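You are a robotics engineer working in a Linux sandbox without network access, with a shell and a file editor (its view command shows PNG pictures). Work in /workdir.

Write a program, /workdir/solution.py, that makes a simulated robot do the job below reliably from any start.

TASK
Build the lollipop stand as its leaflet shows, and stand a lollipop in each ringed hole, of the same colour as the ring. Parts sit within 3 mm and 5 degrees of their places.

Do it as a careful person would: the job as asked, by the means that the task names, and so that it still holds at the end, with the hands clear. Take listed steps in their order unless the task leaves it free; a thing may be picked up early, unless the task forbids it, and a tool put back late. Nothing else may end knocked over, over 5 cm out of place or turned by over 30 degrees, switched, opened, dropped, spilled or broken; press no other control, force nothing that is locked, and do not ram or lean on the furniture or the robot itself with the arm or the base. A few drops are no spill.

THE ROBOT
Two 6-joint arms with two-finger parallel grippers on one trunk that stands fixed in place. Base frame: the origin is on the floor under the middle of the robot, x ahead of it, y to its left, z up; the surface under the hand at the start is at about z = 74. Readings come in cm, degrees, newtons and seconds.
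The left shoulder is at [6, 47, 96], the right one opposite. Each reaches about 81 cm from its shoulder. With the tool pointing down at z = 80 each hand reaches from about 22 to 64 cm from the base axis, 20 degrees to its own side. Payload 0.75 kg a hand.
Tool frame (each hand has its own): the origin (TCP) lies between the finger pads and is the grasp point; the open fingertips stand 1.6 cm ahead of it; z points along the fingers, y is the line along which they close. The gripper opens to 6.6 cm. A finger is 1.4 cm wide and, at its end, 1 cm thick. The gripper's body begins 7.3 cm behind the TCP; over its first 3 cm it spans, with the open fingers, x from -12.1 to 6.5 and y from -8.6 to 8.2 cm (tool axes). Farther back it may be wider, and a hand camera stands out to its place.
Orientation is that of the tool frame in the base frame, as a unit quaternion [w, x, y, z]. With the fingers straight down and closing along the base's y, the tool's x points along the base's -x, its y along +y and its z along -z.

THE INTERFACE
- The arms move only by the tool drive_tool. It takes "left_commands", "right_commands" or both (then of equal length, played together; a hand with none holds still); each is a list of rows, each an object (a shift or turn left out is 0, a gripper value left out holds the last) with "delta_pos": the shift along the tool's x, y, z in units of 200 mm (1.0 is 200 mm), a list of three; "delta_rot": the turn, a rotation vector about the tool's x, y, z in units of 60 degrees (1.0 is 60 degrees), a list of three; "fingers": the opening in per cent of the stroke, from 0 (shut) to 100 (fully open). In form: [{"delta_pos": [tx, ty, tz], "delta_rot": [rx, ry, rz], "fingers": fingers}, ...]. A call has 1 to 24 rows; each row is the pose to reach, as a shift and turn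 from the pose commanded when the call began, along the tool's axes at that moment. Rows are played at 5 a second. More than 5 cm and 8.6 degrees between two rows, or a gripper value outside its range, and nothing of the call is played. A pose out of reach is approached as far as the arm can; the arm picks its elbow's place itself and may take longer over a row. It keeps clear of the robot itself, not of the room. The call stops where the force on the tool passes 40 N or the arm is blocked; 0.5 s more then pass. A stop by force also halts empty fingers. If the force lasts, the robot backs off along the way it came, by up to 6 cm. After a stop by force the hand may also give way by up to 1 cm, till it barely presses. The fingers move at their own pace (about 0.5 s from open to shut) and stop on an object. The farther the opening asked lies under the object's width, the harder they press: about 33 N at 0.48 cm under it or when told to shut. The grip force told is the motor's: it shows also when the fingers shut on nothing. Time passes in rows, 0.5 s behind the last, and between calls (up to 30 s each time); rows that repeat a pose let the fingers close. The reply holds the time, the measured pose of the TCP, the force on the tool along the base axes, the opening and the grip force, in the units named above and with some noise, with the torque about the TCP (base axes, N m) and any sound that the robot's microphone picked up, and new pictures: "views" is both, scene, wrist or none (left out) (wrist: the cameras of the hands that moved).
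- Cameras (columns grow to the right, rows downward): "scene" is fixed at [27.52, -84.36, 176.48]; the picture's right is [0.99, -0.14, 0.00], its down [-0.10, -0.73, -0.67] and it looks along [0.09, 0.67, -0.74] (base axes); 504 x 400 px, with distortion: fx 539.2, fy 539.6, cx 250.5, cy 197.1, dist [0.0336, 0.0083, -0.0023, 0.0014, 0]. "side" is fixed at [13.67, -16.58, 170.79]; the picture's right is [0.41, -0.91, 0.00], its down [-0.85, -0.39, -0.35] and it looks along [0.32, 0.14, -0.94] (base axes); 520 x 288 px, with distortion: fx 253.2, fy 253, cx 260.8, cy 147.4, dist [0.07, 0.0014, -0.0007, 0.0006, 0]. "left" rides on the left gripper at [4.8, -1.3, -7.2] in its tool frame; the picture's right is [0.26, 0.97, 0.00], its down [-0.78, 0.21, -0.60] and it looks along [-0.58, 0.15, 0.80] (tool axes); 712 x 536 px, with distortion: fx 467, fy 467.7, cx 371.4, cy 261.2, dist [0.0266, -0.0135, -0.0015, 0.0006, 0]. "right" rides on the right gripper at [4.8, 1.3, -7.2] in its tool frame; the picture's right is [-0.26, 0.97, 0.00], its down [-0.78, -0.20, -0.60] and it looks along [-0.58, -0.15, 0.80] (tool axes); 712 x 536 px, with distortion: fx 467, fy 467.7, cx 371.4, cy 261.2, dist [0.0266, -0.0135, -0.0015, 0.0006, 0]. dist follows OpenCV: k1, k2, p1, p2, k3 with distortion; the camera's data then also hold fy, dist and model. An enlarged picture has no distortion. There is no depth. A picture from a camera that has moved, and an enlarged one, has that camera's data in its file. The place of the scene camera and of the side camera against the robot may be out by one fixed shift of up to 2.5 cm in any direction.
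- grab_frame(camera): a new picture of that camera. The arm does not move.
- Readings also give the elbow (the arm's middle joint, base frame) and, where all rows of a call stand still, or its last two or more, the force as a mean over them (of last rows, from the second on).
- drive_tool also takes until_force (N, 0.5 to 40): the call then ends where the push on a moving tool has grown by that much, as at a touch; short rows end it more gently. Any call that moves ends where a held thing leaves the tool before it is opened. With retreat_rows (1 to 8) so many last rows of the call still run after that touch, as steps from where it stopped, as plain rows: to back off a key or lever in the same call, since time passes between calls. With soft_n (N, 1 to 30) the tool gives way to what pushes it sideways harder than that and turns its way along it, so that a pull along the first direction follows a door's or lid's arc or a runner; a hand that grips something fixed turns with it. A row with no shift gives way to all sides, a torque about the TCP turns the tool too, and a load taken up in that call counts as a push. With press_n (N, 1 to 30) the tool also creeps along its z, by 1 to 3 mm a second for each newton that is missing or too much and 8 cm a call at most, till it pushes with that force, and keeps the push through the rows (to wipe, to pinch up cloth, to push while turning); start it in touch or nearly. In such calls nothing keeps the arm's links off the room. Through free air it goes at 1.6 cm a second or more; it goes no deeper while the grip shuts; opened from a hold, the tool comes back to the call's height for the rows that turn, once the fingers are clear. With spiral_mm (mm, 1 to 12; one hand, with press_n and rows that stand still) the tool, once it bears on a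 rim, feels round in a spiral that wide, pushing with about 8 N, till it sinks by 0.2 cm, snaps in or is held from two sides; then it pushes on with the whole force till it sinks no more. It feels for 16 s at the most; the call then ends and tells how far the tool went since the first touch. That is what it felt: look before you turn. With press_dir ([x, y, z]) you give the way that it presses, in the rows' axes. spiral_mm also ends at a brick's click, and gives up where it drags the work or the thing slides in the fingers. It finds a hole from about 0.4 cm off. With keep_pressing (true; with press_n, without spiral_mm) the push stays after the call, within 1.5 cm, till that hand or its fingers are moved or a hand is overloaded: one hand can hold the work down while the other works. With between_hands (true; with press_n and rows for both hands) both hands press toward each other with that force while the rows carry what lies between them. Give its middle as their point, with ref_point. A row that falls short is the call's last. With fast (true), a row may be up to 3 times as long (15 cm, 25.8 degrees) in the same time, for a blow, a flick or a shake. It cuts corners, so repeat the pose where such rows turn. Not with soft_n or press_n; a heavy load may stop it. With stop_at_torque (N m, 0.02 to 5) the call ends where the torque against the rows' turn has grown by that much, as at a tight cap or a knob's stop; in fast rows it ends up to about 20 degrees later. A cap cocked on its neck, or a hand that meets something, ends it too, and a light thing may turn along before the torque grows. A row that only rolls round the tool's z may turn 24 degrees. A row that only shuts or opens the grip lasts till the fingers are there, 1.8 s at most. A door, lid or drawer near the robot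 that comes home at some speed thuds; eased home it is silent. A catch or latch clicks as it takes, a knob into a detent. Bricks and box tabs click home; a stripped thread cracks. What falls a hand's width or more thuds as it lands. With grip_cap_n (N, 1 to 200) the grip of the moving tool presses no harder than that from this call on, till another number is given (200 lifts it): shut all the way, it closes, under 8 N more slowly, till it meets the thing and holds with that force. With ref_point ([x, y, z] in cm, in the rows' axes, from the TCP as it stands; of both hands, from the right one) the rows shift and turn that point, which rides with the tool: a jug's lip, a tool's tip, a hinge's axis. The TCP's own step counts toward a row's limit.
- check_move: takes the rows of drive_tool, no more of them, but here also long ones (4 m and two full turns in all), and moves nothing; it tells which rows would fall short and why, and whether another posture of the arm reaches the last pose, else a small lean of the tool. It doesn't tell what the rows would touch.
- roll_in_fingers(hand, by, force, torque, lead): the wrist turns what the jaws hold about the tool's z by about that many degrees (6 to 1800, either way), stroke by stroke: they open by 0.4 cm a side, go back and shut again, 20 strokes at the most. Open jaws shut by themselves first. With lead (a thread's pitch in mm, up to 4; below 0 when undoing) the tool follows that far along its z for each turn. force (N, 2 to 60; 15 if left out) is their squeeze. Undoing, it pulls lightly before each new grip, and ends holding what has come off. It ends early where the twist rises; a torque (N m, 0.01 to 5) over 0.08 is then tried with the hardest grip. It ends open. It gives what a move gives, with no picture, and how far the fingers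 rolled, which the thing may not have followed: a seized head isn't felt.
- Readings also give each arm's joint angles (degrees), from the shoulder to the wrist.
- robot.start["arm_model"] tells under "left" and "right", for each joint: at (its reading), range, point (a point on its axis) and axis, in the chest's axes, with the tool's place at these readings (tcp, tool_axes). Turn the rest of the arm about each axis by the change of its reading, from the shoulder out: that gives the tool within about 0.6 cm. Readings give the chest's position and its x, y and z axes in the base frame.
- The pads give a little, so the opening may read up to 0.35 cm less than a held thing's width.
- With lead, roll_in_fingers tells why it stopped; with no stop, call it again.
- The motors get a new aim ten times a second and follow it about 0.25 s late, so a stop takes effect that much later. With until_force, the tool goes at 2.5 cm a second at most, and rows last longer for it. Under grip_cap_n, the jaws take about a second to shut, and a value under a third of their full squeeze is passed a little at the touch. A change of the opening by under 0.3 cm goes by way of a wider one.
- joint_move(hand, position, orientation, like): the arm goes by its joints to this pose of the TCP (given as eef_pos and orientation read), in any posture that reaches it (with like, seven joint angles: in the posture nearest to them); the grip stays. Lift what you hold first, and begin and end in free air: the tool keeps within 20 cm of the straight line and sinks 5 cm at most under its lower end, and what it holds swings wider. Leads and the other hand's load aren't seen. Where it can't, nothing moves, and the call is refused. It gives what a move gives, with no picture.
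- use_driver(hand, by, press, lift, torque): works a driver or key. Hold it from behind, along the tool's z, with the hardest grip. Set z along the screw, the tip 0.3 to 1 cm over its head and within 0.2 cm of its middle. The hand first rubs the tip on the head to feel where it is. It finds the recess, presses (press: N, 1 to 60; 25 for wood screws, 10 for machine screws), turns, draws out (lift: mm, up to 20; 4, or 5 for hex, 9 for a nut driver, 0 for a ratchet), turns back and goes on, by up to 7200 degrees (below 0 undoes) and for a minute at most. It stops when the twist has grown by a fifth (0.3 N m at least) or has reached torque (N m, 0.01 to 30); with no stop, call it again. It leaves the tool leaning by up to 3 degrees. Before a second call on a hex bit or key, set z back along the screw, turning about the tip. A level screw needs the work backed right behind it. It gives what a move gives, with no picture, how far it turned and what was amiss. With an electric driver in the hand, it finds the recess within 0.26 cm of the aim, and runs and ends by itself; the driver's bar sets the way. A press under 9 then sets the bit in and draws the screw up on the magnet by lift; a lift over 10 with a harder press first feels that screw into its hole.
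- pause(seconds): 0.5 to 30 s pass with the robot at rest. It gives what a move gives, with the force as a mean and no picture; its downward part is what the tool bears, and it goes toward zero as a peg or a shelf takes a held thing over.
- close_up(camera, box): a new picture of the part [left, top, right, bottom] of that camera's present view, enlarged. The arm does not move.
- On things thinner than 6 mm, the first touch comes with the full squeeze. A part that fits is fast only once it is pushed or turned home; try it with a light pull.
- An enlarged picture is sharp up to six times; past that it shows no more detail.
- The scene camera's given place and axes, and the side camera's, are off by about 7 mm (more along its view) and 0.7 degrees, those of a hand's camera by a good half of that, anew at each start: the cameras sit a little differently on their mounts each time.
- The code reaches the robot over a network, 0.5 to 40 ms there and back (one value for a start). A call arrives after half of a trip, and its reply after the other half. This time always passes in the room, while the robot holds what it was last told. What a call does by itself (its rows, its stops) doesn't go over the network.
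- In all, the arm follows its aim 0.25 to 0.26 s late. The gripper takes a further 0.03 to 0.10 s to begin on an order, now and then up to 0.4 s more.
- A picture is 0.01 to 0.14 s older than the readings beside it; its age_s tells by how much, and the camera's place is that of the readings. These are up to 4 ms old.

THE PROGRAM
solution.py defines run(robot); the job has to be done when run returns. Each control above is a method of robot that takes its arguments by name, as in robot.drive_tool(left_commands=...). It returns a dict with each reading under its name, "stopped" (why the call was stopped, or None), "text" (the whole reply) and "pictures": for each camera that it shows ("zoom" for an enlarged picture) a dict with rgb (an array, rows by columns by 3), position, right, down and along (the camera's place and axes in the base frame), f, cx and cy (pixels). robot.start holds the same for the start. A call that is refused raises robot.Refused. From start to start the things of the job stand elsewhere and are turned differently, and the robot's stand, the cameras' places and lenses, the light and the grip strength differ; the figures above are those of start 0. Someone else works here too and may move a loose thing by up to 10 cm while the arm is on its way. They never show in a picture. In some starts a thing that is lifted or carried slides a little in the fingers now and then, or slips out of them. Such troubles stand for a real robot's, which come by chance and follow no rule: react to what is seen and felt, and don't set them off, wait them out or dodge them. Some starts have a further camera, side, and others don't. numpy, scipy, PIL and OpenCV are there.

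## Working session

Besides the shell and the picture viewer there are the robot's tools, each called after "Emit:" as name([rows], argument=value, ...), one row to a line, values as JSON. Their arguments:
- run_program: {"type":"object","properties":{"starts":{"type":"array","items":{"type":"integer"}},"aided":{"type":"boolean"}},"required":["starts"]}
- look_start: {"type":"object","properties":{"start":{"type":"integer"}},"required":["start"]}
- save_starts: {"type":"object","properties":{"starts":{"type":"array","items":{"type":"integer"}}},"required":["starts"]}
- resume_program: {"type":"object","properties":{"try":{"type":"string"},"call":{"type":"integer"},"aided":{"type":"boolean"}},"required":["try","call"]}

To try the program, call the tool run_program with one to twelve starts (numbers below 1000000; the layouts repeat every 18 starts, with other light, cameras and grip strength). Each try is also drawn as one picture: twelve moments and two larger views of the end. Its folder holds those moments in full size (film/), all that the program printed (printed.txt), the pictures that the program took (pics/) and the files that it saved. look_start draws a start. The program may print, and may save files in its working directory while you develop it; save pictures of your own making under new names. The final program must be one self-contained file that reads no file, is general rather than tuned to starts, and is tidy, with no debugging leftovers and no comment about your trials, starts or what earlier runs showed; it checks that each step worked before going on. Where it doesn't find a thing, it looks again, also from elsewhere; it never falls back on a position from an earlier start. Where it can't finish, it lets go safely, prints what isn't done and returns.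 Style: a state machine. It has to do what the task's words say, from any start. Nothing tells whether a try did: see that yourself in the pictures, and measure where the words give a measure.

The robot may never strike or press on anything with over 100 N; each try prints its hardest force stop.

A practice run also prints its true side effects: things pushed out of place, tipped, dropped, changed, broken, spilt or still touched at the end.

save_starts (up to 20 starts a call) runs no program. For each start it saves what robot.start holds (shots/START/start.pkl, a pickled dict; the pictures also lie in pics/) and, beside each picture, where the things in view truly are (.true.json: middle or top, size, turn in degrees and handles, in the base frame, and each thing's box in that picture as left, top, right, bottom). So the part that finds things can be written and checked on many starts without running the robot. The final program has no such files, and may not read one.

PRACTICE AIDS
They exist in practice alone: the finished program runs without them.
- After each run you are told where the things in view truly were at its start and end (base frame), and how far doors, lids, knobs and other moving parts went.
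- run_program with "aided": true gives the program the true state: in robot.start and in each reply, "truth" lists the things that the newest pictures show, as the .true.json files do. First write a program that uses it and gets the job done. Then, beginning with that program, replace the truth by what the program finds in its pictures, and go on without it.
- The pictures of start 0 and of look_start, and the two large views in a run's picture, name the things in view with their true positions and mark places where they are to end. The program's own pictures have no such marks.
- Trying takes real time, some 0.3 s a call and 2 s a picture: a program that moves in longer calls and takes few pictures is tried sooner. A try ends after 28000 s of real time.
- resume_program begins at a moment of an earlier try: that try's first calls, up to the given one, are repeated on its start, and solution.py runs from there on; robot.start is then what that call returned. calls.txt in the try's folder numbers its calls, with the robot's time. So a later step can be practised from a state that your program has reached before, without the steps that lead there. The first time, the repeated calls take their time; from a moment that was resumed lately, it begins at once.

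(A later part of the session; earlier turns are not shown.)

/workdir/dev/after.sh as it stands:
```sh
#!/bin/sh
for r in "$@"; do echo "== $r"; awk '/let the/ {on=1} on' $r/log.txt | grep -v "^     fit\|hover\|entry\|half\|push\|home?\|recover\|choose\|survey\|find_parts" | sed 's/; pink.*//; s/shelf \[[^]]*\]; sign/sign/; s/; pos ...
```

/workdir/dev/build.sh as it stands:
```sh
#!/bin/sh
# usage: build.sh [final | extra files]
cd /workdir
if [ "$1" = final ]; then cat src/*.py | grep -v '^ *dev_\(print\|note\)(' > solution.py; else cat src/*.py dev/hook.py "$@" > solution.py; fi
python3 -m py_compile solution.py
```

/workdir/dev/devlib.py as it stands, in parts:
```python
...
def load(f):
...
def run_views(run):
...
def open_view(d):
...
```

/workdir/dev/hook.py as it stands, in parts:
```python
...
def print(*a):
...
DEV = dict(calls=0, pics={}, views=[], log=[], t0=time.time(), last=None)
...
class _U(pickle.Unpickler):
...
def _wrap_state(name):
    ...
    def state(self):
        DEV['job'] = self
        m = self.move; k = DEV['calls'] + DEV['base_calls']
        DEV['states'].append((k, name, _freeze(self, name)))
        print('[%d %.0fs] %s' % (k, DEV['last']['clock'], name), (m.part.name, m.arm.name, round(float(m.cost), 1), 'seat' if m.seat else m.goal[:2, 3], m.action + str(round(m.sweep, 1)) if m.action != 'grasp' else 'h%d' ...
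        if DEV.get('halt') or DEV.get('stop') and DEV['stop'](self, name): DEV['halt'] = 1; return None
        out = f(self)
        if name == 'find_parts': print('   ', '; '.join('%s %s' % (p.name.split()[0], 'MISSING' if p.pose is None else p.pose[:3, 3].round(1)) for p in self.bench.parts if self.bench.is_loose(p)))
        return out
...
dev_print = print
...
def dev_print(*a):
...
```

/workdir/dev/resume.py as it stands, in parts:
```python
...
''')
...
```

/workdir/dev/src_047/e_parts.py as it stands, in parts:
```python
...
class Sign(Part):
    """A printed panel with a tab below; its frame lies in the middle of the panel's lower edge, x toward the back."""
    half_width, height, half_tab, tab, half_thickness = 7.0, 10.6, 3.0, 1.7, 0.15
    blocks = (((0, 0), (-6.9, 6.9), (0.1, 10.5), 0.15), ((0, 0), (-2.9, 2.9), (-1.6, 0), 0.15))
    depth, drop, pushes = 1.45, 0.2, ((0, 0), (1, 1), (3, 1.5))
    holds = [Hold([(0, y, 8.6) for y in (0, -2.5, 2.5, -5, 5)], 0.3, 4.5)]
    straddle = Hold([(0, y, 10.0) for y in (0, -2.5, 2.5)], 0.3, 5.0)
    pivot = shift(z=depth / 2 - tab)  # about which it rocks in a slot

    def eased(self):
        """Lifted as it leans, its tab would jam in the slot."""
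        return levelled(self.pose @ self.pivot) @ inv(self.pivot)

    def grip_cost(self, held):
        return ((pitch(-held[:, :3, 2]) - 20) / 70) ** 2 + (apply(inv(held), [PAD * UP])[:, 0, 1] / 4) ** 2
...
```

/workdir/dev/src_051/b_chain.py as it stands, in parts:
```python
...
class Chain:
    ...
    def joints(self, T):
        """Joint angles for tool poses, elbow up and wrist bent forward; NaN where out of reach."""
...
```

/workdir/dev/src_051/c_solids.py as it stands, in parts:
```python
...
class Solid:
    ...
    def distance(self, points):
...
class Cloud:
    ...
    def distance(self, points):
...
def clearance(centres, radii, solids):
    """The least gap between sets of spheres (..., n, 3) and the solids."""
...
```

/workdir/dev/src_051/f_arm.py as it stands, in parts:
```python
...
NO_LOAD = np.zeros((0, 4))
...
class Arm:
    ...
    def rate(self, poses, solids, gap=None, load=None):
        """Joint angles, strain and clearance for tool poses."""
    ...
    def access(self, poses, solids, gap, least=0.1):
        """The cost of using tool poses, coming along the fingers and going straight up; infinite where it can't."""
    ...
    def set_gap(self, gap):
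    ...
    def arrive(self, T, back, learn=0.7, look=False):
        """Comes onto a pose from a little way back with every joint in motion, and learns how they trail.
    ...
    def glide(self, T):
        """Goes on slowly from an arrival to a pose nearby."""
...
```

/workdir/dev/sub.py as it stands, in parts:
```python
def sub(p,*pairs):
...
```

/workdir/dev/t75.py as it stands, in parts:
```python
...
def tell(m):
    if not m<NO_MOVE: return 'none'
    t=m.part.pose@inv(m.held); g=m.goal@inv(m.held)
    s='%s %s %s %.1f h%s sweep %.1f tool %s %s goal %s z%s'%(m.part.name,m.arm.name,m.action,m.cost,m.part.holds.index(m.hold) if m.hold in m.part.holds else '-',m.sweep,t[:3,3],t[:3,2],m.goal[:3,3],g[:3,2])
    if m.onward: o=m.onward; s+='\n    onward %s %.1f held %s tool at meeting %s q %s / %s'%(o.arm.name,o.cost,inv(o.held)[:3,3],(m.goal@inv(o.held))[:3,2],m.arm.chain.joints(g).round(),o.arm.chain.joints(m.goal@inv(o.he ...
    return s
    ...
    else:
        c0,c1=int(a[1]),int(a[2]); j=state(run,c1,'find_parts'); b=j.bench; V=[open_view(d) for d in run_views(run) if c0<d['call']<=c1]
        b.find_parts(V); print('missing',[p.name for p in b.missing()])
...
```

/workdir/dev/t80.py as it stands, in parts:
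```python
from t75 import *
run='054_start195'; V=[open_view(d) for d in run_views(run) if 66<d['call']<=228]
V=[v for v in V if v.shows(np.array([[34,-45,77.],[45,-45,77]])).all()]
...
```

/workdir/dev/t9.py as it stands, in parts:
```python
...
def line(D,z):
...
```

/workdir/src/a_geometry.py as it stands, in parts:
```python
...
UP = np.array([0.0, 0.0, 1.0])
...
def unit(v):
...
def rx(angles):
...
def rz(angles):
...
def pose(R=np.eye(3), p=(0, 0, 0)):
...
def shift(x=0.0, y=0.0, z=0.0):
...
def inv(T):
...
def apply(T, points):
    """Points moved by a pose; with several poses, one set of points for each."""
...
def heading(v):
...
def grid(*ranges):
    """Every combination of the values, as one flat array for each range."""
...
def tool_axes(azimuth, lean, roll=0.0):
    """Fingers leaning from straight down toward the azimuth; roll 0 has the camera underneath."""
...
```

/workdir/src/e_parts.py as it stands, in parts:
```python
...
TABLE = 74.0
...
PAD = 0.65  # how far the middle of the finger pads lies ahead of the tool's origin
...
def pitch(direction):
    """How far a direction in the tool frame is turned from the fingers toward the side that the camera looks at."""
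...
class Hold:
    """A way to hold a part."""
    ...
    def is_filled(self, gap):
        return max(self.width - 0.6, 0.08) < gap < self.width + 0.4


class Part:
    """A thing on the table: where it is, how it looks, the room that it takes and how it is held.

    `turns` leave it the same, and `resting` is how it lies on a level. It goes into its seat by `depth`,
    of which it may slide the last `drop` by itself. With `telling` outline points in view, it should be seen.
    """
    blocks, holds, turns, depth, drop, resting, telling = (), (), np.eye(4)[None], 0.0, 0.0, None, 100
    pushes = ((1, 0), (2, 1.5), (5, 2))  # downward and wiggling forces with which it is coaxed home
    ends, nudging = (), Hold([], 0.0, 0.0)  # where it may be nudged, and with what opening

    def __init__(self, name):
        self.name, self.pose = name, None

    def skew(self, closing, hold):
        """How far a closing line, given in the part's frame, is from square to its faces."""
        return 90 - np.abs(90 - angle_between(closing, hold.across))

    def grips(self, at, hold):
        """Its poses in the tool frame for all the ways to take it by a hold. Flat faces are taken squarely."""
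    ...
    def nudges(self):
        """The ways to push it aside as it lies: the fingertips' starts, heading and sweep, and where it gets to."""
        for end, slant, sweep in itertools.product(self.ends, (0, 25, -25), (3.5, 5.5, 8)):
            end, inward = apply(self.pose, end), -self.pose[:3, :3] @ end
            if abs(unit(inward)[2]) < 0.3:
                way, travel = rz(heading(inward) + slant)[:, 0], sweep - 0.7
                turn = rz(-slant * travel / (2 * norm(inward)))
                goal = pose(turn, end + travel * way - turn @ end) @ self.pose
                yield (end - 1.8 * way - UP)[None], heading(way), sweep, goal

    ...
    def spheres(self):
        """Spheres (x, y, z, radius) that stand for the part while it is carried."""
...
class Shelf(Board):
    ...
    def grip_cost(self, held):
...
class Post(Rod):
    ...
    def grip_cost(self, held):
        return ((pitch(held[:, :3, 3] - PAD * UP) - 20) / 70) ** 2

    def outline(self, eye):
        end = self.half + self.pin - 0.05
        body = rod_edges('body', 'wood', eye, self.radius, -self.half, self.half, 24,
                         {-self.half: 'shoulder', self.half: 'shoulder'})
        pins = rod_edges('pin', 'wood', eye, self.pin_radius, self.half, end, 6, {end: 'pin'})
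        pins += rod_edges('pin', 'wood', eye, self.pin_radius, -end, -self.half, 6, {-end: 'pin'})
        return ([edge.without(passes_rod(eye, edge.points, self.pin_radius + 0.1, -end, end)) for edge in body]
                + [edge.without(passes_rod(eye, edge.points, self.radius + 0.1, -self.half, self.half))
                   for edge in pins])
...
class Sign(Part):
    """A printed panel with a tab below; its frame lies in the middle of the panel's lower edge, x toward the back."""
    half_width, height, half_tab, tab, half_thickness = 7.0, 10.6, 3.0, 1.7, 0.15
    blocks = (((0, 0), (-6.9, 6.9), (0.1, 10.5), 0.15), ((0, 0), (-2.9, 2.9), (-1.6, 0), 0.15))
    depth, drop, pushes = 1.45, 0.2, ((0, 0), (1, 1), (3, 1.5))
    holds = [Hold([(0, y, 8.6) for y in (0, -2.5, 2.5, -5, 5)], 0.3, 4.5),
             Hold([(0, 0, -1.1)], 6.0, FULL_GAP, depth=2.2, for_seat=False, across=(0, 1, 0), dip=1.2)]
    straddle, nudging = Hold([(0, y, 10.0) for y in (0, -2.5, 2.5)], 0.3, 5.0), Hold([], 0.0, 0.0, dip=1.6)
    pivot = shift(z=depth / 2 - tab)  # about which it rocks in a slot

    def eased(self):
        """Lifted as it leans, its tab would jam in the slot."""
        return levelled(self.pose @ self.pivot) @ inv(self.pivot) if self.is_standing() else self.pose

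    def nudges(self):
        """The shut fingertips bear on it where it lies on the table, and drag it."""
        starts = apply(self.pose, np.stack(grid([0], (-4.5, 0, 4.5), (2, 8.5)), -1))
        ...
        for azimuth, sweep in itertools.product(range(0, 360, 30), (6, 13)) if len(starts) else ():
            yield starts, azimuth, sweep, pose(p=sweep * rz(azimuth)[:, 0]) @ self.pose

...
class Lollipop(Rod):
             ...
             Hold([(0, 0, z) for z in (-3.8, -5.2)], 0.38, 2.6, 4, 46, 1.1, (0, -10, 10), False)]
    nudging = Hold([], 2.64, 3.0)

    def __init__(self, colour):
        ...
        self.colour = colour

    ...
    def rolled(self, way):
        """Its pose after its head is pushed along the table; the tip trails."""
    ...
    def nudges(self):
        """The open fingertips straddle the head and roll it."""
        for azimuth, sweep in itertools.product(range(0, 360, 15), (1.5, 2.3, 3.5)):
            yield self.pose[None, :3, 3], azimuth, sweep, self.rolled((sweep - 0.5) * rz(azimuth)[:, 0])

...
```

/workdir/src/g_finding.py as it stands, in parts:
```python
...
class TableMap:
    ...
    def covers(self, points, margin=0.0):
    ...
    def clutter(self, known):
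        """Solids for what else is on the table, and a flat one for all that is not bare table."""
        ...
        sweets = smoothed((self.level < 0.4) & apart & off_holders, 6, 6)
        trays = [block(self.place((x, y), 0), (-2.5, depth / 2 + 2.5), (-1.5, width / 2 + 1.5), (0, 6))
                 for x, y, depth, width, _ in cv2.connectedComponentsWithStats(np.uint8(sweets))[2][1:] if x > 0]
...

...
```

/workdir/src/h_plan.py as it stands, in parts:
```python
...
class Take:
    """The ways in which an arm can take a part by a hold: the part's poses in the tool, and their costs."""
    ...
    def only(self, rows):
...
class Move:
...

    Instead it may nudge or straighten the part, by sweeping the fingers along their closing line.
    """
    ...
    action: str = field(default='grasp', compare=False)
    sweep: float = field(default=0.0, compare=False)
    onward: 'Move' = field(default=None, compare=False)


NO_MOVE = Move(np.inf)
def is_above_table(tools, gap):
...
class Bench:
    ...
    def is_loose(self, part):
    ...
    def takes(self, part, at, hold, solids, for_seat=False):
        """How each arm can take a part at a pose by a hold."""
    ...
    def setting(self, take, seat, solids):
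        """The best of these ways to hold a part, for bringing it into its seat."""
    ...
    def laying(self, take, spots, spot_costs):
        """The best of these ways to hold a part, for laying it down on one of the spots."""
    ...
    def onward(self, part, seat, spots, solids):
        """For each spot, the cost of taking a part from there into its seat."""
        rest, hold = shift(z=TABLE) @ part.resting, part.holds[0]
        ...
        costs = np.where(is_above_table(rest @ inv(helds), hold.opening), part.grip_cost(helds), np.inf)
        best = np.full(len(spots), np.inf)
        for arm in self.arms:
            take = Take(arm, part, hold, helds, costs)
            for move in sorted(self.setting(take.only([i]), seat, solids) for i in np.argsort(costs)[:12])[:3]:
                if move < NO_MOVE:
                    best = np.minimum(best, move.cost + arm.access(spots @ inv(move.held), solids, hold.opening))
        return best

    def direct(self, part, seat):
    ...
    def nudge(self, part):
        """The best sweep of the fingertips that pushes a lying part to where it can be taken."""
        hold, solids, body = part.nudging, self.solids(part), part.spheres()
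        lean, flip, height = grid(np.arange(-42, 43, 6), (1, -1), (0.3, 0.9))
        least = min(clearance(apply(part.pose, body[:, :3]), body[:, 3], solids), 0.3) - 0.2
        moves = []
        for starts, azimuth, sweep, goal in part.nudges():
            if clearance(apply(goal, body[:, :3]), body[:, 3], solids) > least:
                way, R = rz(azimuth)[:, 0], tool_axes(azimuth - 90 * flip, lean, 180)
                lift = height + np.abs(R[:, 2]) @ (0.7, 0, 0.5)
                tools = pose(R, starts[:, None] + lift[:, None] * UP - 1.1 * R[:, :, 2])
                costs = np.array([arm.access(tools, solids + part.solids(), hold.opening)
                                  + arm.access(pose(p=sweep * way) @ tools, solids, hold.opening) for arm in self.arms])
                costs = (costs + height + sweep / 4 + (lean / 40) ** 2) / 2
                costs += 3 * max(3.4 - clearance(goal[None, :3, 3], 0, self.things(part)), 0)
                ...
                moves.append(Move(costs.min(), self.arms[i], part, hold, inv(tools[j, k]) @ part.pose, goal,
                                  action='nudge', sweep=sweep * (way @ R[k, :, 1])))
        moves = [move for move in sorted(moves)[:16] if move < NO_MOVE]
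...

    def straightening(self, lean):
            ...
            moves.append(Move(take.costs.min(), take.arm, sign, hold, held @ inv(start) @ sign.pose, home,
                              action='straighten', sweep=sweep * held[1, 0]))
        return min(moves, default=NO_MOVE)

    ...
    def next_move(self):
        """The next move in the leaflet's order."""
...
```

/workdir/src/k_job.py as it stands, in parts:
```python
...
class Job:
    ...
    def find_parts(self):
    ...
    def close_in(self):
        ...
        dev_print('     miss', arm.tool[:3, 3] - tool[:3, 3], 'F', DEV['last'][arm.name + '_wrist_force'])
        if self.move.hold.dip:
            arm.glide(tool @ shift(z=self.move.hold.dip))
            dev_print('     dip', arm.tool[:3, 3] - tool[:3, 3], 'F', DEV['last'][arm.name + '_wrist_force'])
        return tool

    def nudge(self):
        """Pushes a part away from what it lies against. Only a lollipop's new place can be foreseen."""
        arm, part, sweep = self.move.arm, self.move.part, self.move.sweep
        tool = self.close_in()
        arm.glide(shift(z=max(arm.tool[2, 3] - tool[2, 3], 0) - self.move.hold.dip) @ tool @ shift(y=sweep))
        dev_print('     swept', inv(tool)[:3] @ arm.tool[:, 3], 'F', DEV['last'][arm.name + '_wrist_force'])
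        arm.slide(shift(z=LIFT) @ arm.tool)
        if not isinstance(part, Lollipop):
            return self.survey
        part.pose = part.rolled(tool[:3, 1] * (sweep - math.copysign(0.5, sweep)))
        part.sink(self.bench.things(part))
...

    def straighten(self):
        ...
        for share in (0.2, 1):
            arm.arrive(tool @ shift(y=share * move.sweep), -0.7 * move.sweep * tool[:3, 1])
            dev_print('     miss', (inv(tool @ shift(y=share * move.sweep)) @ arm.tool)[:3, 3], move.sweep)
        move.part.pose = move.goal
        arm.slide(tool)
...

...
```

View /workdir/v/m.png

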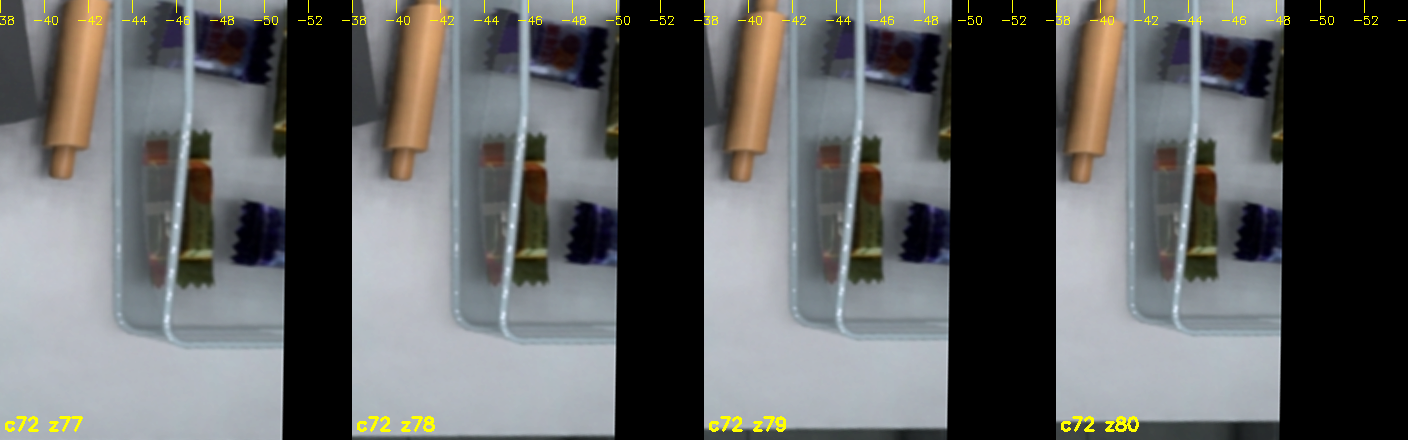

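```bash
cd /workdir/dev; cat > t81.py <<'E'
from t75 import *
run,c0,c1='054_start195',107,124
j=state(run,c1,'find_parts'); b=j.bench; V=[open_view(d) for d in run_views(run) if c0<d['call']<=c1]
b.find_parts(V); pickle.dump(0,open('/dev/null','wb'))
part=[p for p in b.posts if b.is_loose(p)][0]; print(part.pose)
arm=b.arms[0]
def report(tag):
    solids=b.solids(part)
    for k,hold in enumerate(part.holds):
        helds=part.grips(part.pose,hold); tools=part.pose@inv(helds)
        rooms=np.array([arm.rate(T,solids+part.solids(),hold.opening,NO_LOAD)[2] for T in (tools,tools@shift(z=-5),shift(z=4)@tools)])
        i=np.argmax(rooms.min(0)); q=arm.chain.joints(tools[i]); c,r=arm.spheres(q,hold.opening,NO_LOAD)
        w=[(round(float((s.distance(c)-r).min()),2),n,int(np.argmin(s.distance(c)-r))) for n,s in enumerate(solids+part.solids())]
        print(tag,k,rooms[:,i],tools[i][:3,3],tools[i][:3,2],tools[i][:3,1],sorted(w)[:4])
    print(tell(b.next_move()))
report('as is')
s=b.clutter[2]; s.frame=shift(z=-0.4)@s.frame; s.half=s.half-[0,0,0.4]; report('5.2')
s.half=s.half-[0,0.5,0]; report('narrow')
E
python3 t81.py
```

```text
[[  0.02  -0.14  -0.99  45.04]
 [ -0.    -0.99   0.14 -42.44]
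 [ -1.     0.    -0.02  75.09]
 [  0.     0.     0.     1.  ]]
as is 0 [-1.15 -0.5  -0.55] [ 43.2  -42.17  75.69] [-0.21  0.03 -0.98] [-0.14 -0.99 -0.  ] [(-1.15, 4, 17), (-0.55, 3, 4), (0.46, 1, 2), (0.81, 29, 6)]
as is 1 [-1.15 -0.38 -0.49] [ 43.2  -42.17  75.69] [-0.21  0.03 -0.98] [-0.14 -0.99 -0.  ] [(-1.15, 4, 17), (-0.54, 3, 4), (0.31, 29, 6), (0.46, 1, 2)]
as is 2 [-0.55  1.05 -0.2 ] [ 42.3  -41.8   76.13] [ 0.24 -0.24 -0.94] [-0.2  -0.96  0.2 ] [(-0.55, 3, 6), (-0.53, 4, 19), (0.43, 29, 1), (0.52, 1, 0)]
as is 3 [0.38 2.85 0.73] [ 40.61 -41.31  76.1 ] [ 0.07 -0.42 -0.9 ] [-0.19 -0.9   0.4 ] [(0.38, 29, 2), (0.39, 1, 0), (0.4, 3, 10), (0.44, 30, 2)]
none
5.2 0 [-1.15 -0.5  -0.55] [ 43.33 -42.19  75.65] [-0.4   0.06 -0.91] [-0.14 -0.99 -0.  ] [(-1.15, 4, 19), (-0.7, 3, 10), (0.44, 1, 2), (0.8, 29, 6)]
5.2 1 [-1.13  0.07 -0.22] [ 42.89 -42.13  75.68] [ 0.27 -0.04 -0.96] [ 0.14  0.99 -0.  ] [(-1.13, 4, 16), (-0.52, 3, 5), (0.31, 29, 6), (0.45, 1, 2)]
5.2 2 [-0.55  1.21 -0.1 ] [ 42.68 -41.86  76.17] [-0.1  -0.2  -0.98] [-0.13 -0.97  0.21] [(-0.55, 3, 6), (-0.54, 4, 15), (0.45, 29, 3), (0.56, 1, 2)]
5.2 3 [0.41 2.02 0.65] [ 40.48 -41.53  76.16] [ 0.17 -0.23 -0.96] [ 0.18  0.96 -0.2 ] [(0.41, 29, 1), (0.42, 4, 12), (0.44, 30, 2), (0.67, 1, 3)]
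none
narrow 0 [-1.13  0.08 -0.21] [ 42.89 -42.13  75.68] [ 0.27 -0.04 -0.96] [ 0.14  0.99 -0.  ] [(-1.13, 4, 16), (-0.55, 3, 5), (0.45, 1, 2), (0.81, 29, 6)]
narrow 1 [-0.73  0.65  0.24] [ 42.65 -42.09  75.55] [ 0.64 -0.09 -0.77] [-0.14 -0.99  0.  ] [(-0.73, 4, 19), (-0.55, 3, 6), (0.3, 29, 5), (0.45, 1, 0)]
narrow 2 [-0.49  0.68  0.01] [ 45.23 -42.23  76.2 ] [-0.16 -0.19 -0.97] [-0.11 -0.97  0.21] [(-0.49, 3, 4), (-0.45, 4, 19), (0.44, 29, 3), (0.59, 1, 2)]
narrow 3 [0.45 2.07 1.11] [ 39.93 -41.58  75.92] [ 0.63 -0.19 -0.75] [ 0.1   0.98 -0.16] [(0.45, 30, 3), (0.48, 29, 0), (0.51, 4, 38), (0.6, 1, 3)]
post right nudge 24.5 h- sweep 3.5 tool [ 38.33 -41.35  76.57] [-0.02 -0.1  -0.99] goal [ 47.82 -42.84  75.09] z[-0.02 -0.1  -0.99]
```

```bash
cd /workdir/dev; cat > t81.py <<'E'
from t75 import *
run,c0,c1='054_start195',107,124
j=state(run,c1,'find_parts'); b=j.bench; V=[open_view(d) for d in run_views(run) if c0<d['call']<=c1]
b.find_parts(V)
part=[p for p in b.posts if b.is_loose(p)][0]; seat=[s for s in b.seats if s.part is None][0]
solids=b.solids(part)
spots,costs=b.spots(part); print(len(spots)); on=b.onward(part,seat,spots,solids); print(np.isfinite(on).sum(),on.min())
for hold in part.holds:
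    for t in b.takes(part,part.pose,hold,solids):
        ok=np.isfinite(on); print(t.arm.name,len(t.costs),t.costs.min(),tell(b.laying(t,spots[ok],(costs+on)[ok])))
        tools = shift(z=TABLE) @ part.resting @ part.turns @ inv(t.helds)[:, None]
        tilts = np.abs(tools[..., 2, 1]) + (tools[..., 2, 2] > -0.3); print(tilts.min(1))
E
python3 t81.py
```

```text
772
0 inf
right 24 5.197826220753278 none
[0.07 0.07 0.03 0.07 0.03 0.07 0.03 0.03 0.05 0.04 0.03 0.02 0.   0.03 0.03 0.03 0.07 0.03 0.07 0.   0.02 0.03 0.04 0.05]
```

```bash
cd /workdir/dev; cat > t81.py <<'E'
from t75 import *
run,c0,c1='054_start195',107,124
j=state(run,c1,'find_parts'); b=j.bench; V=[open_view(d) for d in run_views(run) if c0<d['call']<=c1]
b.find_parts(V)
part=[p for p in b.posts if b.is_loose(p)][0]; seat=[s for s in b.seats if s.part is None][0]
solids=b.solids(part)
rest, hold = shift(z=TABLE) @ part.resting, part.holds[0]
helds = part.grips(rest, hold)
costs = np.where(is_above_table(rest @ inv(helds), hold.opening), part.grip_cost(helds), np.inf)
print(len(helds),np.isfinite(costs).sum())
for i in np.argsort(costs)[:80:2]:
    if not np.isfinite(costs[i]): break
    ms=[b.setting(Take(arm,part,hold,helds,costs).only([i]),seat,solids) for arm in b.arms]
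    print('%.2f pitch %.0f'%(costs[i],pitch(helds[i][:3,3]-PAD*UP)),['%.1f'%m.cost for m in ms])
E
python3 t81.py
```

```text
148 96
0.07 pitch 38 ['0.6', 'inf']
0.10 pitch 42 ['0.6', 'inf']
0.14 pitch 46 ['0.6', 'inf']
0.18 pitch 50 ['0.7', 'inf']
0.24 pitch 54 ['0.7', 'inf']
0.29 pitch 58 ['0.8', 'inf']
0.36 pitch 62 ['inf', 'inf']
0.43 pitch 66 ['inf', 'inf']
0.51 pitch 70 ['inf', 'inf']
0.60 pitch 74 ['inf', 'inf']
0.69 pitch 78 ['inf', 'inf']
0.78 pitch 82 ['inf', 'inf']
0.89 pitch 86 ['inf', 'inf']
1.00 pitch -50 ['1.5', 'inf']
1.00 pitch 90 ['inf', 'inf']
1.12 pitch -54 ['1.6', 'inf']
1.12 pitch 94 ['inf', 'inf']
1.24 pitch 98 ['inf', 'inf']
1.24 pitch -58 ['1.7', 'inf']
1.37 pitch 102 ['inf', 'inf']
1.37 pitch -62 ['1.9', 'inf']
1.51 pitch -66 ['2.0', 'inf']
1.51 pitch 106 ['inf', 'inf']
1.65 pitch 110 ['inf', 'inf']
1.65 pitch -70 ['2.1', 'inf']
1.80 pitch -74 ['2.3', 'inf']
1.80 pitch 114 ['inf', 'inf']
1.96 pitch 118 ['inf', 'inf']
1.96 pitch -78 ['3.3', 'inf']
2.12 pitch 122 ['4.1', 'inf']
2.12 pitch -82 ['4.8', 'inf']
2.29 pitch -86 ['inf', 'inf']
2.29 pitch -86 ['inf', 'inf']
2.47 pitch -90 ['inf', 'inf']
2.47 pitch 130 ['3.1', 'inf']
2.65 pitch -94 ['inf', 'inf']
2.84 pitch -98 ['inf', 'inf']
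3.04 pitch -102 ['inf', 'inf']
3.24 pitch -106 ['inf', 'inf']
3.45 pitch -110 ['inf', 'inf']
```

```bash
cd /workdir/dev; PYTHONPATH=. python3 - <<'E'
from sub import sub
sub('src/h_plan.py',('''        """For each spot, the cost of taking a part from there into its seat."""''','''        """For each spot, the cost of taking a part from there into its seat, by the best grips that will do."""'''),
('''        best = np.full(len(spots), np.inf)
        for arm in self.arms:
            take = Take(arm, part, hold, helds, costs)
            for move in sorted(self.setting(take.only([i]), seat, solids) for i in np.argsort(costs)[:12])[:3]:
                if move < NO_MOVE:
                    best = np.minimum(best, move.cost + arm.access(spots @ inv(move.held), solids, hold.opening))
        return best
''','''        order, best = np.argsort(costs)[:np.isfinite(costs).sum()], np.full(len(spots), np.inf)
        while len(order) and not np.isfinite(best).any():
            for arm in self.arms:
                take = Take(arm, part, hold, helds, costs)
                for move in sorted(self.setting(take.only([i]), seat, solids) for i in order[:12])[:3]:
                    if move < NO_MOVE:
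                        best = np.minimum(best, move.cost + arm.access(spots @ inv(move.held), solids, hold.opening))
            order = order[12:]
        return best
'''))
E
cat > t81.py <<'E'
from t75 import *
run,c0,c1='054_start195',107,124
j=state(run,c1,'find_parts'); b=j.bench; V=[open_view(d) for d in run_views(run) if c0<d['call']<=c1]
b.find_parts(V)
part=[p for p in b.posts if b.is_loose(p)][0]; seat=[s for s in b.seats if s.part is None][0]
solids=b.solids(part)
spots,costs=b.spots(part); print(np.unique(spots[:,:2,3].round(),axis=0).astype(int).tolist()); t0=time.time(); on=b.onward(part,seat,spots,solids); print(np.isfinite(on).sum(),on.min(),time.time()-t0)
print(tell(b.next_move()))
E
python3 t81.py
```

```text
[[29, 33], [29, 35], [29, 38], [30, -40], [30, -10], [32, -37], [32, 30], [32, 33], [32, 35], [32, 38], [34, 28], [35, -40], [37, -2], [37, 0], [37, 28], [39, 28], [42, 28], [44, 28], [47, 28], [57, -22], [57, -20], [57, -17], [57, -15], [57, -12], [57, -10], [57, -7], [57, -5], [57, -2], [57, 0], [59, 25], [59, 28], [59, 30], [60, -32], [60, -30], [60, -27], [60, -25], [60, -22], [60, -20], [60, -17], [60, -15], [60, -12], [60, -10], [60, -7], [60, -5], [60, -2], [60, 0], [62, -52], [62, -50], [62, -47], [62, -45], [62, -42], [62, -40], [62, -37], [62, -35], [62, -32], [62, 20], [62, 23], [62, 25], [62, 28], [62, 30], [64, 18], [64, 20], [64, 23], [64, 25], [64, 28], [64, 30], [64, 33], [65, -55], [65, -52], [65, -50], [65, -47], [65, -45], [65, -42], [65, -40], [65, -37], [65, -35], [67, -55], [67, -52], [67, -50], [67, -47], [67, -45], [67, -42], [67, -40], [67, -37], [67, -35], [67, 18], [67, 20], [67, 23], [67, 25], [67, 28], [67, 30], [69, 20], [69, 23], [69, 25], [69, 28], [70, -52], [70, -50], [70, -47], [70, -45], [70, -42], [70, -40],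 [70, -37]]
7 2.6275869919405253 0.3366963863372803
post right grasp 13.7 h3 sweep 0.0 tool [ 40.61 -41.31  76.1 ] [ 0.07 -0.42 -0.9 ] goal [37.08  0.15 75.  ] z[ 0.09  0.1  -0.99]
```

```bash
cd /workdir; cat dev/stop3.py; python3 dev/resume.py 054_start195:107:choose dev/stop3.py
```

```text
def _stop(job, name):
    DEV['rec'] = DEV.get('rec', 0) + (name == 'recover')
    DEV.setdefault('f0', job.bench.filled())
    return DEV['rec'] >= 5 or name == 'choose' and job.bench.filled() > DEV['f0']
DEV['stop'] = _stop
resumes at 054_start195 (107, 'choose')
```

Emit:
resume_program(try="054_start195", call=107)

```text
start 195: the program ran to its end; ended at 604 s after 122 calls; force stops 0; side effects: none; picture: runs/055_start195/film.png
truly, at the start (base frame, cm): stand post middle [43.8, -29.1, 79.5], turned -82.0 degrees; stand post middle [44.8, -36.1, 79.5], turned -82.0 degrees; stand shelf middle [34.1, -18.8, 74.9], turned 77.0 degrees; lollipop sign middle [53.5, -31.3, 80.7], turned -82.0 degrees; purple lollipop middle [52.9, 22.9, 74.9], turned 115.0 degrees; blue lollipop middle [33.2, 0.9, 74.9], turned -27.0 degrees; pink lollipop middle [34.8, 22.6, 74.9], turned -105.0 degrees; red lollipop middle [41.3, 23.3, 74.9], turned 76.0 degrees; yellow lollipop middle [58.3, -12.0, 74.9], turned 144.0 degrees; green lollipop middle [65.3, 17.8, 74.9], turned 142.0 degrees; orange lollipop middle [30.7, 20.6, 74.9], turned -93.0 degrees; brown lollipop middle [43.4, 9.7, 78.8], turned -129.0 degrees; stand base middle [46.8, -8.5, 75.3], turned -90.0 degrees; lollipop holder middle [46.8, 13.0, 75.0], turned -90.0 degrees; parts holder middle [48.8, -32.0, 75.0], turned -82.0 degrees; folded orange t-shirt middle [47.0, 39.5, 77.1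], turned -89.0 degrees
truly, at the end (base frame, cm): stand post middle [50.3, 0.1, 80.1], turned 27.0 degrees; stand post middle [48.2, -43.6, 75.0], turned -91.0 degrees; stand shelf middle [34.1, -18.8, 74.9], turned 77.0 degrees; lollipop sign middle [53.4, -31.3, 80.7], turned -81.0 degrees; purple lollipop middle [52.9, 22.9, 74.9], turned 115.0 degrees; blue lollipop middle [33.2, 0.9, 74.9], turned -27.0 degrees; pink lollipop middle [34.8, 22.6, 74.9], turned -105.0 degrees; red lollipop middle [41.3, 23.3, 74.9], turned 76.0 degrees; yellow lollipop middle [34.4, -34.0, 74.9], turned 76.0 degrees; green lollipop middle [30.9, 8.0, 74.9], turned -15.0 degrees; orange lollipop middle [30.7, 20.6, 74.9], turned -93.0 degrees; purple toffee middle [37.0, -53.0, 75.2], turned 172.0 degrees; green toffee middle [38.5, -47.5, 75.2], turned -89.0 degrees; green toffee middle [37.1, -58.1, 75.2], turned 77.0 degrees; green toffee middle [44.5, -53.7, 75.2], turned -96.0 degrees; purple toffee middle [46.4, -49.0, 75.2], turned -11.0 degrees
[114 285s] Setback: the post is not where it was.
[180 466s] Setback: no part that is next in turn can be reached.
[196 510s] Setback: no part that is next in turn can be reached.
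[213 558s] Setback: no part that is next in turn can be reached.
[229 604s] Setback: no part that is next in turn can be reached.
filled 1
[229 604s] real 561 s, cpu 76 s
```

```bash
cd /workdir; sed -n '1,/^\[196 /p' runs/055_start195/log.txt | grep -v "hover\|entry\|half\|push\|home" | sed 's/; pink.*//' | cut -c1-200 | head -60
```

```text
[109 269s] choose 
[109 269s] approach ('post', 'right', 13.7, array([37.15,  0.19]), 'h3')
     fit0 post turn [-3.7 -0.1 -0.1] move [-0.15 -0.91  0.03] body 14/48 pin 8/34 shoulder 0/20
     fit1 post turn [-9.2 -0.  -0.3] move [-0.18 -1.   -0.  ] body 28/48 pin 5/36 shoulder 3/20
     fit2 post turn [-9.2  0.  -0.3] move [-0.36 -1.01 -0.02] body 37/48 pin 4/34 shoulder 3/20
Setback: the post is not where it was.
[114 285s] recover 
[116 288s] survey 
[133 329s] find_parts 
    shelf [ 34.1 -18.6  75.9]; sign [ 53.2 -31.   76.4]; post [ 43.7 -43.4  75.2]
[133 329s] choose 
[133 329s] approach ('post', 'right', 26.3, array([ 46.51, -43.4 ]), 'nudge-3.5')
     fit3 post turn [-0.1 -0.3 -0. ] move [-0.07 -0.18 -0.15] body 48/48 pin 39/40 shoulder 19/20
     fit4 post turn [-0.1 -0.   0. ] move [ 0.12 -0.02 -0.13] body 48/48 pin 33/36 shoulder 20/20
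[137 354s] nudge 
     miss [-0.04  0.05 -0.05] F [0.5, -0.1, 1.5]
     swept [-0.03 -3.24  0.15] F [-2.6, -1.0, 1.3]
[140 360s] survey 
[157 399s] find_parts 
    shelf [ 34.  -18.7  75.9]; sign [ 53.1 -31.1  76.3]; post [ 45.9 -43.3  75.1]
[157 399s] choose 
[157 399s] approach ('post', 'right', 28.4, array([ 48.68, -43.35]), 'nudge3.5')
     fit5 post turn [ 1.   0.2 -0. ] move [ 0.13  0.01 -0.12] body 48/48 pin 42/42 shoulder 20/20
     fit6 post turn [ 0.   0.2 -0. ] move [-0.02 -0.09 -0.03] body 38/38 pin 14/20 shoulder 9/10
[161 422s] nudge 
     miss [-0.   -0.01 -0.07] F [0.6, 0.7, 0.2]
     swept [-0.12  3.17  0.02] F [-1.5, -0.3, 0.9]
[164 428s] survey 
[180 466s] find_parts 
    shelf [ 34.1 -18.6  75.8]; sign [ 53.1 -31.1  76.5]; post [ 48.3 -43.4  75.2]
[180 466s] choose 
Setback: no part that is next in turn can be reached.
[180 466s] recover 
[180 466s] survey 
[196 510s] find_parts 
```

```bash
cd /workdir/dev; cp -r ../src src_054; PYTHONPATH=. python3 - <<'E'
from sub import sub
sub('src/e_parts.py',
('''        return max(self.width - 0.6, 0.08) < gap < self.width + 0.4

''','''        return max(self.width - 0.6, 0.08) < gap < self.width + 0.4


# the fingers that nudge a part: shut beside it, shut and bearing on it, or open about a lollipop's head
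PUSHING, DRAGGING, ROLLING = Hold([], 0.0, 0.0), Hold([], 0.0, 0.0, dip=1.6), Hold([], 2.64, 3.0)

'''),
('''    ends, nudging = (), Hold([], 0.0, 0.0)  # where it may be nudged, and with what opening
''','''    ends = ()  # where it may be pushed
'''),
('''        """The ways to push it aside as it lies: the fingertips' starts, heading and sweep, and where it gets to."""''',
'''        """The ways to shift it as it lies: a hold, the fingertips' starts, heading and sweep, and its new pose."""'''),
('''                yield (end - 1.8 * way - UP)[None], heading(way), sweep, goal''','''                yield PUSHING, (end - 1.8 * way - UP)[None], heading(way), sweep, goal'''),
('''        return ((pitch(held[:, :3, 3] - PAD * UP) - 20) / 70) ** 2
''','''        return ((pitch(held[:, :3, 3] - PAD * UP) - 20) / 70) ** 2

    def nudges(self):
        """It may also be dragged lengthwise, out of a gap."""
        yield from super().nudges()
        starts = apply(self.pose, np.outer((-2.2, 0, 2.2), UP)) + self.radius * UP
        for sense, sweep in itertools.product((1, -1), (5, 10)) if abs(self.pose[2, 2]) < 0.1 else ():
            way = sense * unit(self.pose[:3, 2] * [1, 1, 0])
            yield DRAGGING, starts, heading(way), sweep, pose(p=sweep * way) @ self.pose
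'''),
('''    straddle, nudging = Hold([(0, y, 10.0) for y in (0, -2.5, 2.5)], 0.3, 5.0), Hold([], 0.0, 0.0, dip=1.6)''','''    straddle = Hold([(0, y, 10.0) for y in (0, -2.5, 2.5)], 0.3, 5.0)'''),
('''        """The shut fingertips bear on it where it lies on the table, and drag it."""''','''        """It may be dragged by a point that lies on the table."""'''),
('''            yield starts, azimuth, sweep, pose(p=sweep * rz(azimuth)[:, 0]) @ self.pose''','''            yield DRAGGING, starts, azimuth, sweep, pose(p=sweep * rz(azimuth)[:, 0]) @ self.pose'''),
('''    nudging = Hold([], 2.64, 3.0)
''',''),
('''        """The open fingertips straddle the head and roll it."""
''',''),
('''            yield self.pose[None, :3, 3], azimuth, sweep, self.rolled''','''            yield ROLLING, self.pose[None, :3, 3], azimuth, sweep, self.rolled'''))
sub('src/h_plan.py',
('''        hold, solids, body = part.nudging, self.solids(part), part.spheres()''','''        solids, body = self.solids(part), part.spheres()'''),
('''        for starts, azimuth, sweep, goal in part.nudges():
            if clearance(apply(goal, body[:, :3]), body[:, 3], solids) > least:''','''        for hold, starts, azimuth, sweep, goal in part.nudges():
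            if self.table.covers(goal[:3, 3], 1) and clearance(apply(goal, body[:, :3]), body[:, 3], solids) > least:'''),
('''                costs = (costs + height + sweep / 4 + (lean / 40) ** 2) / 2''','''                costs = (costs + height + hold.dip + sweep / 4 + (lean / 40) ** 2) / 2'''))
sub('src/g_finding.py',("(-1.5, width / 2 + 1.5), (0, 6))","(-1.5, width / 2 + 1.5), (0, 5.3))"))
sub('src/k_job.py',
('''        if self.move.hold.dip:
            arm.glide(tool @ shift(z=self.move.hold.dip))
            dev_print('     dip', arm.tool[:3, 3] - tool[:3, 3], 'F', DEV['last'][arm.name + '_wrist_force'])
        return tool
''','''        return tool
'''),
('''        arm, part, sweep = self.move.arm, self.move.part, self.move.sweep
        tool = self.close_in()
        arm.glide(shift(z=max(arm.tool[2, 3] - tool[2, 3], 0) - self.move.hold.dip) @ tool @ shift(y=sweep))
''','''        arm, part, sweep, dip = self.move.arm, self.move.part, self.move.sweep, self.move.hold.dip
        tool = self.close_in()
        if dip:
            arm.glide(shift(z=-dip) @ tool)
            dev_print('     dip', arm.tool[:3, 3] - tool[:3, 3], 'F', DEV['last'][arm.name + '_wrist_force'])
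        arm.glide(shift(z=max(arm.tool[2, 3] - tool[2, 3], 0) - dip) @ tool @ shift(y=sweep))
'''),
('''        tool = self.close_in()
        arm.set_gap(0)
''','''        tool = self.close_in()
        if move.hold.dip:
            arm.glide(tool @ shift(z=move.hold.dip))
        arm.set_gap(0)
'''))
E
grep -n "nudging" ../src/*.py; cat > t81.py <<'E'
from t75 import *
run='055_start195'
S=pickle.load(open(f'/workdir/runs/{run}/states.pkl','rb')); print([(s[0],s[1]) for s in S][:12])
j=state(run,133,'choose'); b=j.bench
s=b.clutter[2]; s.frame=shift(z=-0.35)@s.frame; s.half=s.half-[0,0,0.35]
m=b.next_move(); print(tell(m), m.hold)
E
python3 t81.py
```

```text
[(109, 'choose'), (109, 'approach'), (114, 'recover'), (116, 'survey'), (133, 'find_parts'), (133, 'choose'), (133, 'approach'), (137, 'nudge'), (140, 'survey'), (157, 'find_parts'), (157, 'choose'), (157, 'approach')]
post right nudge 17.6 h- sweep -10.0 tool [ 41.51 -42.94  78.27] [-0.   -0.41 -0.91] goal [ 33.71 -43.36  75.25] z[-0.   -0.41 -0.91] Hold(points=[], width=0.0, opening=0.0, cost=0.0, skew=3.5, depth=0.65, banks=(0,), for_seat=True, across=(1, 0, 0), dip=1.6)
```

```bash
cd /workdir; python3 dev/resume.py 054_start195:107:choose dev/stop3.py
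```

```text
resumes at 054_start195 (107, 'choose')
```

Emit:
resume_program(try="054_start195", call=107)

```text
start 195: the program ran to its end; ended at 611 s after 128 calls; force stops 0; side effects: none; picture: runs/056_start195/film.png
truly, at the start (base frame, cm): stand post middle [43.8, -29.1, 79.5], turned -82.0 degrees; stand post middle [44.8, -36.1, 79.5], turned -82.0 degrees; stand shelf middle [34.1, -18.8, 74.9], turned 77.0 degrees; lollipop sign middle [53.5, -31.3, 80.7], turned -82.0 degrees; purple lollipop middle [52.9, 22.9, 74.9], turned 115.0 degrees; blue lollipop middle [33.2, 0.9, 74.9], turned -27.0 degrees; pink lollipop middle [34.8, 22.6, 74.9], turned -105.0 degrees; red lollipop middle [41.3, 23.3, 74.9], turned 76.0 degrees; yellow lollipop middle [58.3, -12.0, 74.9], turned 144.0 degrees; green lollipop middle [65.3, 17.8, 74.9], turned 142.0 degrees; orange lollipop middle [30.7, 20.6, 74.9], turned -93.0 degrees; brown lollipop middle [43.4, 9.7, 78.8], turned -129.0 degrees; stand base middle [46.8, -8.5, 75.3], turned -90.0 degrees; lollipop holder middle [46.8, 13.0, 75.0], turned -90.0 degrees; parts holder middle [48.8, -32.0, 75.0], turned -82.0 degrees; folded orange t-shirt middle [47.0, 39.5, 77.1], turned -89.0 degrees
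truly, at the end (base frame, cm): stand post middle [50.3, 0.1, 80.1], turned 27.0 degrees; stand post middle [49.7, -42.9, 75.0], turned -88.0 degrees; stand shelf middle [34.1, -18.8, 74.9], turned 77.0 degrees; lollipop sign middle [53.4, -31.3, 80.7], turned -81.0 degrees; purple lollipop middle [52.9, 22.9, 74.9], turned 115.0 degrees; blue lollipop middle [33.2, 0.9, 74.9], turned -27.0 degrees; pink lollipop middle [34.8, 22.6, 74.9], turned -105.0 degrees; red lollipop middle [41.3, 23.3, 74.9], turned 76.0 degrees; yellow lollipop middle [34.4, -34.0, 74.9], turned 76.0 degrees; green lollipop middle [30.9, 8.0, 74.9], turned -15.0 degrees; orange lollipop middle [30.7, 20.6, 74.9], turned -93.0 degrees; purple toffee middle [37.0, -53.0, 75.2], turned 172.0 degrees; green toffee middle [38.5, -47.5, 75.2], turned -89.0 degrees; green toffee middle [37.1, -58.1, 75.2], turned 77.0 degrees; green toffee middle [44.5, -53.7, 75.2], turned -96.0 degrees; purple toffee middle [46.4, -49.0, 75.2], turned -11.0 degrees
[114 285s] Setback: the post is not where it was.
[182 459s] Setback: no part that is next in turn can be reached.
[201 512s] Setback: no part that is next in turn can be reached.
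[218 561s] Setback: no part that is next in turn can be reached.
[235 611s] Setback: no part that is next in turn can be reached.
filled 1
[235 611s] real 343 s, cpu 71 s
```

```bash
cd /workdir; cat runs/056_start195/log.txt | grep -v "hover\|entry\|half\|push\|home\|  fit" | sed 's/; pink.*//' | cut -c1-200 | head -60
```

```text
[109 269s] choose 
[109 269s] approach ('post', 'right', 13.7, array([37.15,  0.19]), 'h3')
Setback: the post is not where it was.
[114 285s] recover 
[116 287s] survey 
[134 329s] find_parts 
    shelf [ 34.  -18.6  75.9]; sign [ 53.2 -31.   76.4]; post [ 43.7 -43.4  75.2]
[134 329s] choose 
[134 329s] approach ('post', 'right', 17.9, array([ 33.69, -43.43]), 'nudge10.0')
[138 351s] nudge 
     miss [-0.06 -0.02 -0.18] F [1.0, 0.4, 2.3]
     dip [-0.13 -0.12 -0.37] F [-12.5, 0.4, 29.6]
     swept [-0.53  9.92  1.41] F [1.4, 1.0, -1.5]
[142 359s] survey 
[159 398s] find_parts 
    shelf [ 34.1 -18.7  75.9]; sign [ 53.2 -31.1  76.3]; post [ 42.9 -43.   75.2]
[159 398s] choose 
[159 398s] approach ('post', 'right', 26.5, array([ 50.17, -42.67]), 'nudge-8.0')
[162 414s] nudge 
     miss [-0.08 -0.03 -0.1 ] F [0.5, 1.3, 1.3]
     swept [ 0.03 -7.7  -0.03] F [-2.5, -0.6, 1.4]
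[165 421s] survey 
[182 459s] find_parts 
    shelf [ 34.  -18.7  75.9]; sign [ 53.1 -31.1  76.3]; post [ 49.7 -42.7  75.1]
[182 459s] choose 
Setback: no part that is next in turn can be reached.
[182 459s] recover 
[182 459s] survey 
[201 512s] find_parts 
    shelf [ 34.1 -18.7  75.9]; sign [ 53.2 -31.1  76.3]; post [ 49.8 -42.7  75. ]
[201 512s] choose 
Setback: no part that is next in turn can be reached.
[201 512s] recover 
[201 512s] survey 
[218 561s] find_parts 
    shelf [ 34.1 -18.7  75.9]; sign [ 53.2 -31.1  76.4]; post [ 49.8 -42.7  75.1]
[218 561s] choose 
Setback: no part that is next in turn can be reached.
[218 561s] recover 
[218 561s] survey 
[235 611s] find_parts 
    shelf [ 34.1 -18.7  75.9]; sign [ 53.2 -31.1  76.4]; post [ 49.7 -42.7  75. ]
[235 611s] choose 
Setback: no part that is next in turn can be reached.
[235 611s] recover 
[235 611s] finish 
real 343 s, cpu 71 s
```

```bash
cd /workdir/dev; PYTHONPATH=. python3 - <<'E'
from sub import sub
sub('src/e_parts.py',
('''
    def nudges(self):
        """It may also be dragged lengthwise, out of a gap."""
        yield from super().nudges()
        starts = apply(self.pose, np.outer((-2.2, 0, 2.2), UP)) + self.radius * UP
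        for sense, sweep in itertools.product((1, -1), (5, 10)) if abs(self.pose[2, 2]) < 0.1 else ():
            way = sense * unit(self.pose[:3, 2] * [1, 1, 0])
            yield DRAGGING, starts, heading(way), sweep, pose(p=sweep * way) @ self.pose
''',''),
('''PUSHING, DRAGGING, ROLLING = Hold([], 0.0, 0.0), Hold([], 0.0, 0.0, dip=1.6), Hold([], 2.64, 3.0)
''','''PUSHING = Hold([], 0.0, 0.0, banks=(0, -12, 12, -24, 24))
DRAGGING, ROLLING = Hold([], 0.0, 0.0, dip=1.6), Hold([], 2.64, 3.0)
'''))
sub('src/h_plan.py',
('''        lean, flip, height = grid(np.arange(-42, 43, 6), (1, -1), (0.3, 0.9))
''',''),
('''                way, R = rz(azimuth)[:, 0], tool_axes(azimuth - 90 * flip, lean, 180)
                lift = height + np.abs(R[:, 2]) @ (0.7, 0, 0.5)
''','''                turns = (90, -90, 0, 180) if hold is PUSHING else (90, -90)
                turn, lean, bank, height = grid(turns, np.arange(-42, 43, 6), hold.banks, (0.3, 0.9))
                way, R = sweep * rz(azimuth)[:, 0], tool_axes(azimuth + turn, lean, 180) @ rx(bank)
                lift = height + np.abs(R[:, 2]) @ (0.7, 0.7, 0.5)
'''),
('''arm.access(pose(p=sweep * way) @ tools,''','''arm.access(pose(p=way) @ tools,'''),
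('''(costs + height + hold.dip + sweep / 4 + (lean / 40) ** 2) / 2''','''(costs + height + sweep / 4 + (np.hypot(lean, bank) / 40) ** 2) / 2'''),
('''action='nudge', sweep=sweep * (way @ R[k, :, 1])))''','''action='nudge', sweep=way @ R[k]))'''),
('''action='straighten', sweep=sweep * held[1, 0]))''','''action='straighten', sweep=np.array([0, sweep * held[1, 0], 0])))'''),
('''    Instead it may nudge or straighten the part, by sweeping the fingers along their closing line.''','''    Instead it may nudge or straighten the part, by a sweep of the fingers that is given in the tool frame.'''),
('''    sweep: float = field(default=0.0, compare=False)''','''    sweep: np.ndarray = field(default=None, compare=False)'''))
sub('src/k_job.py',
('''- dip) @ tool @ shift(y=sweep))''','''- dip) @ tool @ pose(p=sweep))'''),
('''part.rolled(tool[:3, 1] * (sweep - math.copysign(0.5, sweep)))''','''part.rolled(tool[:3, :3] @ (sweep - 0.5 * unit(sweep)))'''),
('''            arm.arrive(tool @ shift(y=share * move.sweep), -0.7 * move.sweep * tool[:3, 1])
            dev_print('     miss', (inv(tool @ shift(y=share * move.sweep)) @ arm.tool)[:3, 3], move.sweep)
''','''            arm.arrive(tool @ pose(p=share * move.sweep), -0.7 * tool[:3, :3] @ move.sweep)
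            dev_print('     miss', (inv(tool @ pose(p=share * move.sweep)) @ arm.tool)[:3, 3], move.sweep)
'''))
sub('dev/hook.py',("str(round(m.sweep, 1))","str(np.round(m.sweep, 1))"))
sub('dev/t75.py',("sweep %.1f tool","sweep %s tool"))
E
python3 t81.py; sed -i "s/run='055_start195'/run='056_start195'/; s/state(run,133/state(run,182/; /clutter\[2\]/d" t81.py; time python3 t81.py
```

```text
[(109, 'choose'), (109, 'approach'), (114, 'recover'), (116, 'survey'), (133, 'find_parts'), (133, 'choose'), (133, 'approach'), (137, 'nudge'), (140, 'survey'), (157, 'find_parts'), (157, 'choose'), (157, 'approach')]
post right nudge 26.3 h- sweep [-0.  -3.5 -0. ] tool [ 36.91 -42.92  76.25] [-0.   -0.41 -0.91] goal [ 46.51 -43.4   75.25] z[-0.   -0.41 -0.91] Hold(points=[], width=0.0, opening=0.0, cost=0.0, skew=3.5, depth=0.65, banks=(0, -12, 12, -24, 24), for_seat=True, across=(1, 0, 0), dip=0.0)
[(109, 'choose'), (109, 'approach'), (114, 'recover'), (116, 'survey'), (134, 'find_parts'), (134, 'choose'), (134, 'approach'), (138, 'nudge'), (142, 'survey'), (159, 'find_parts'), (159, 'choose'), (159, 'approach')]
none None
real	0m2.162s
user	0m2.240s
sys	0m0.072s
```

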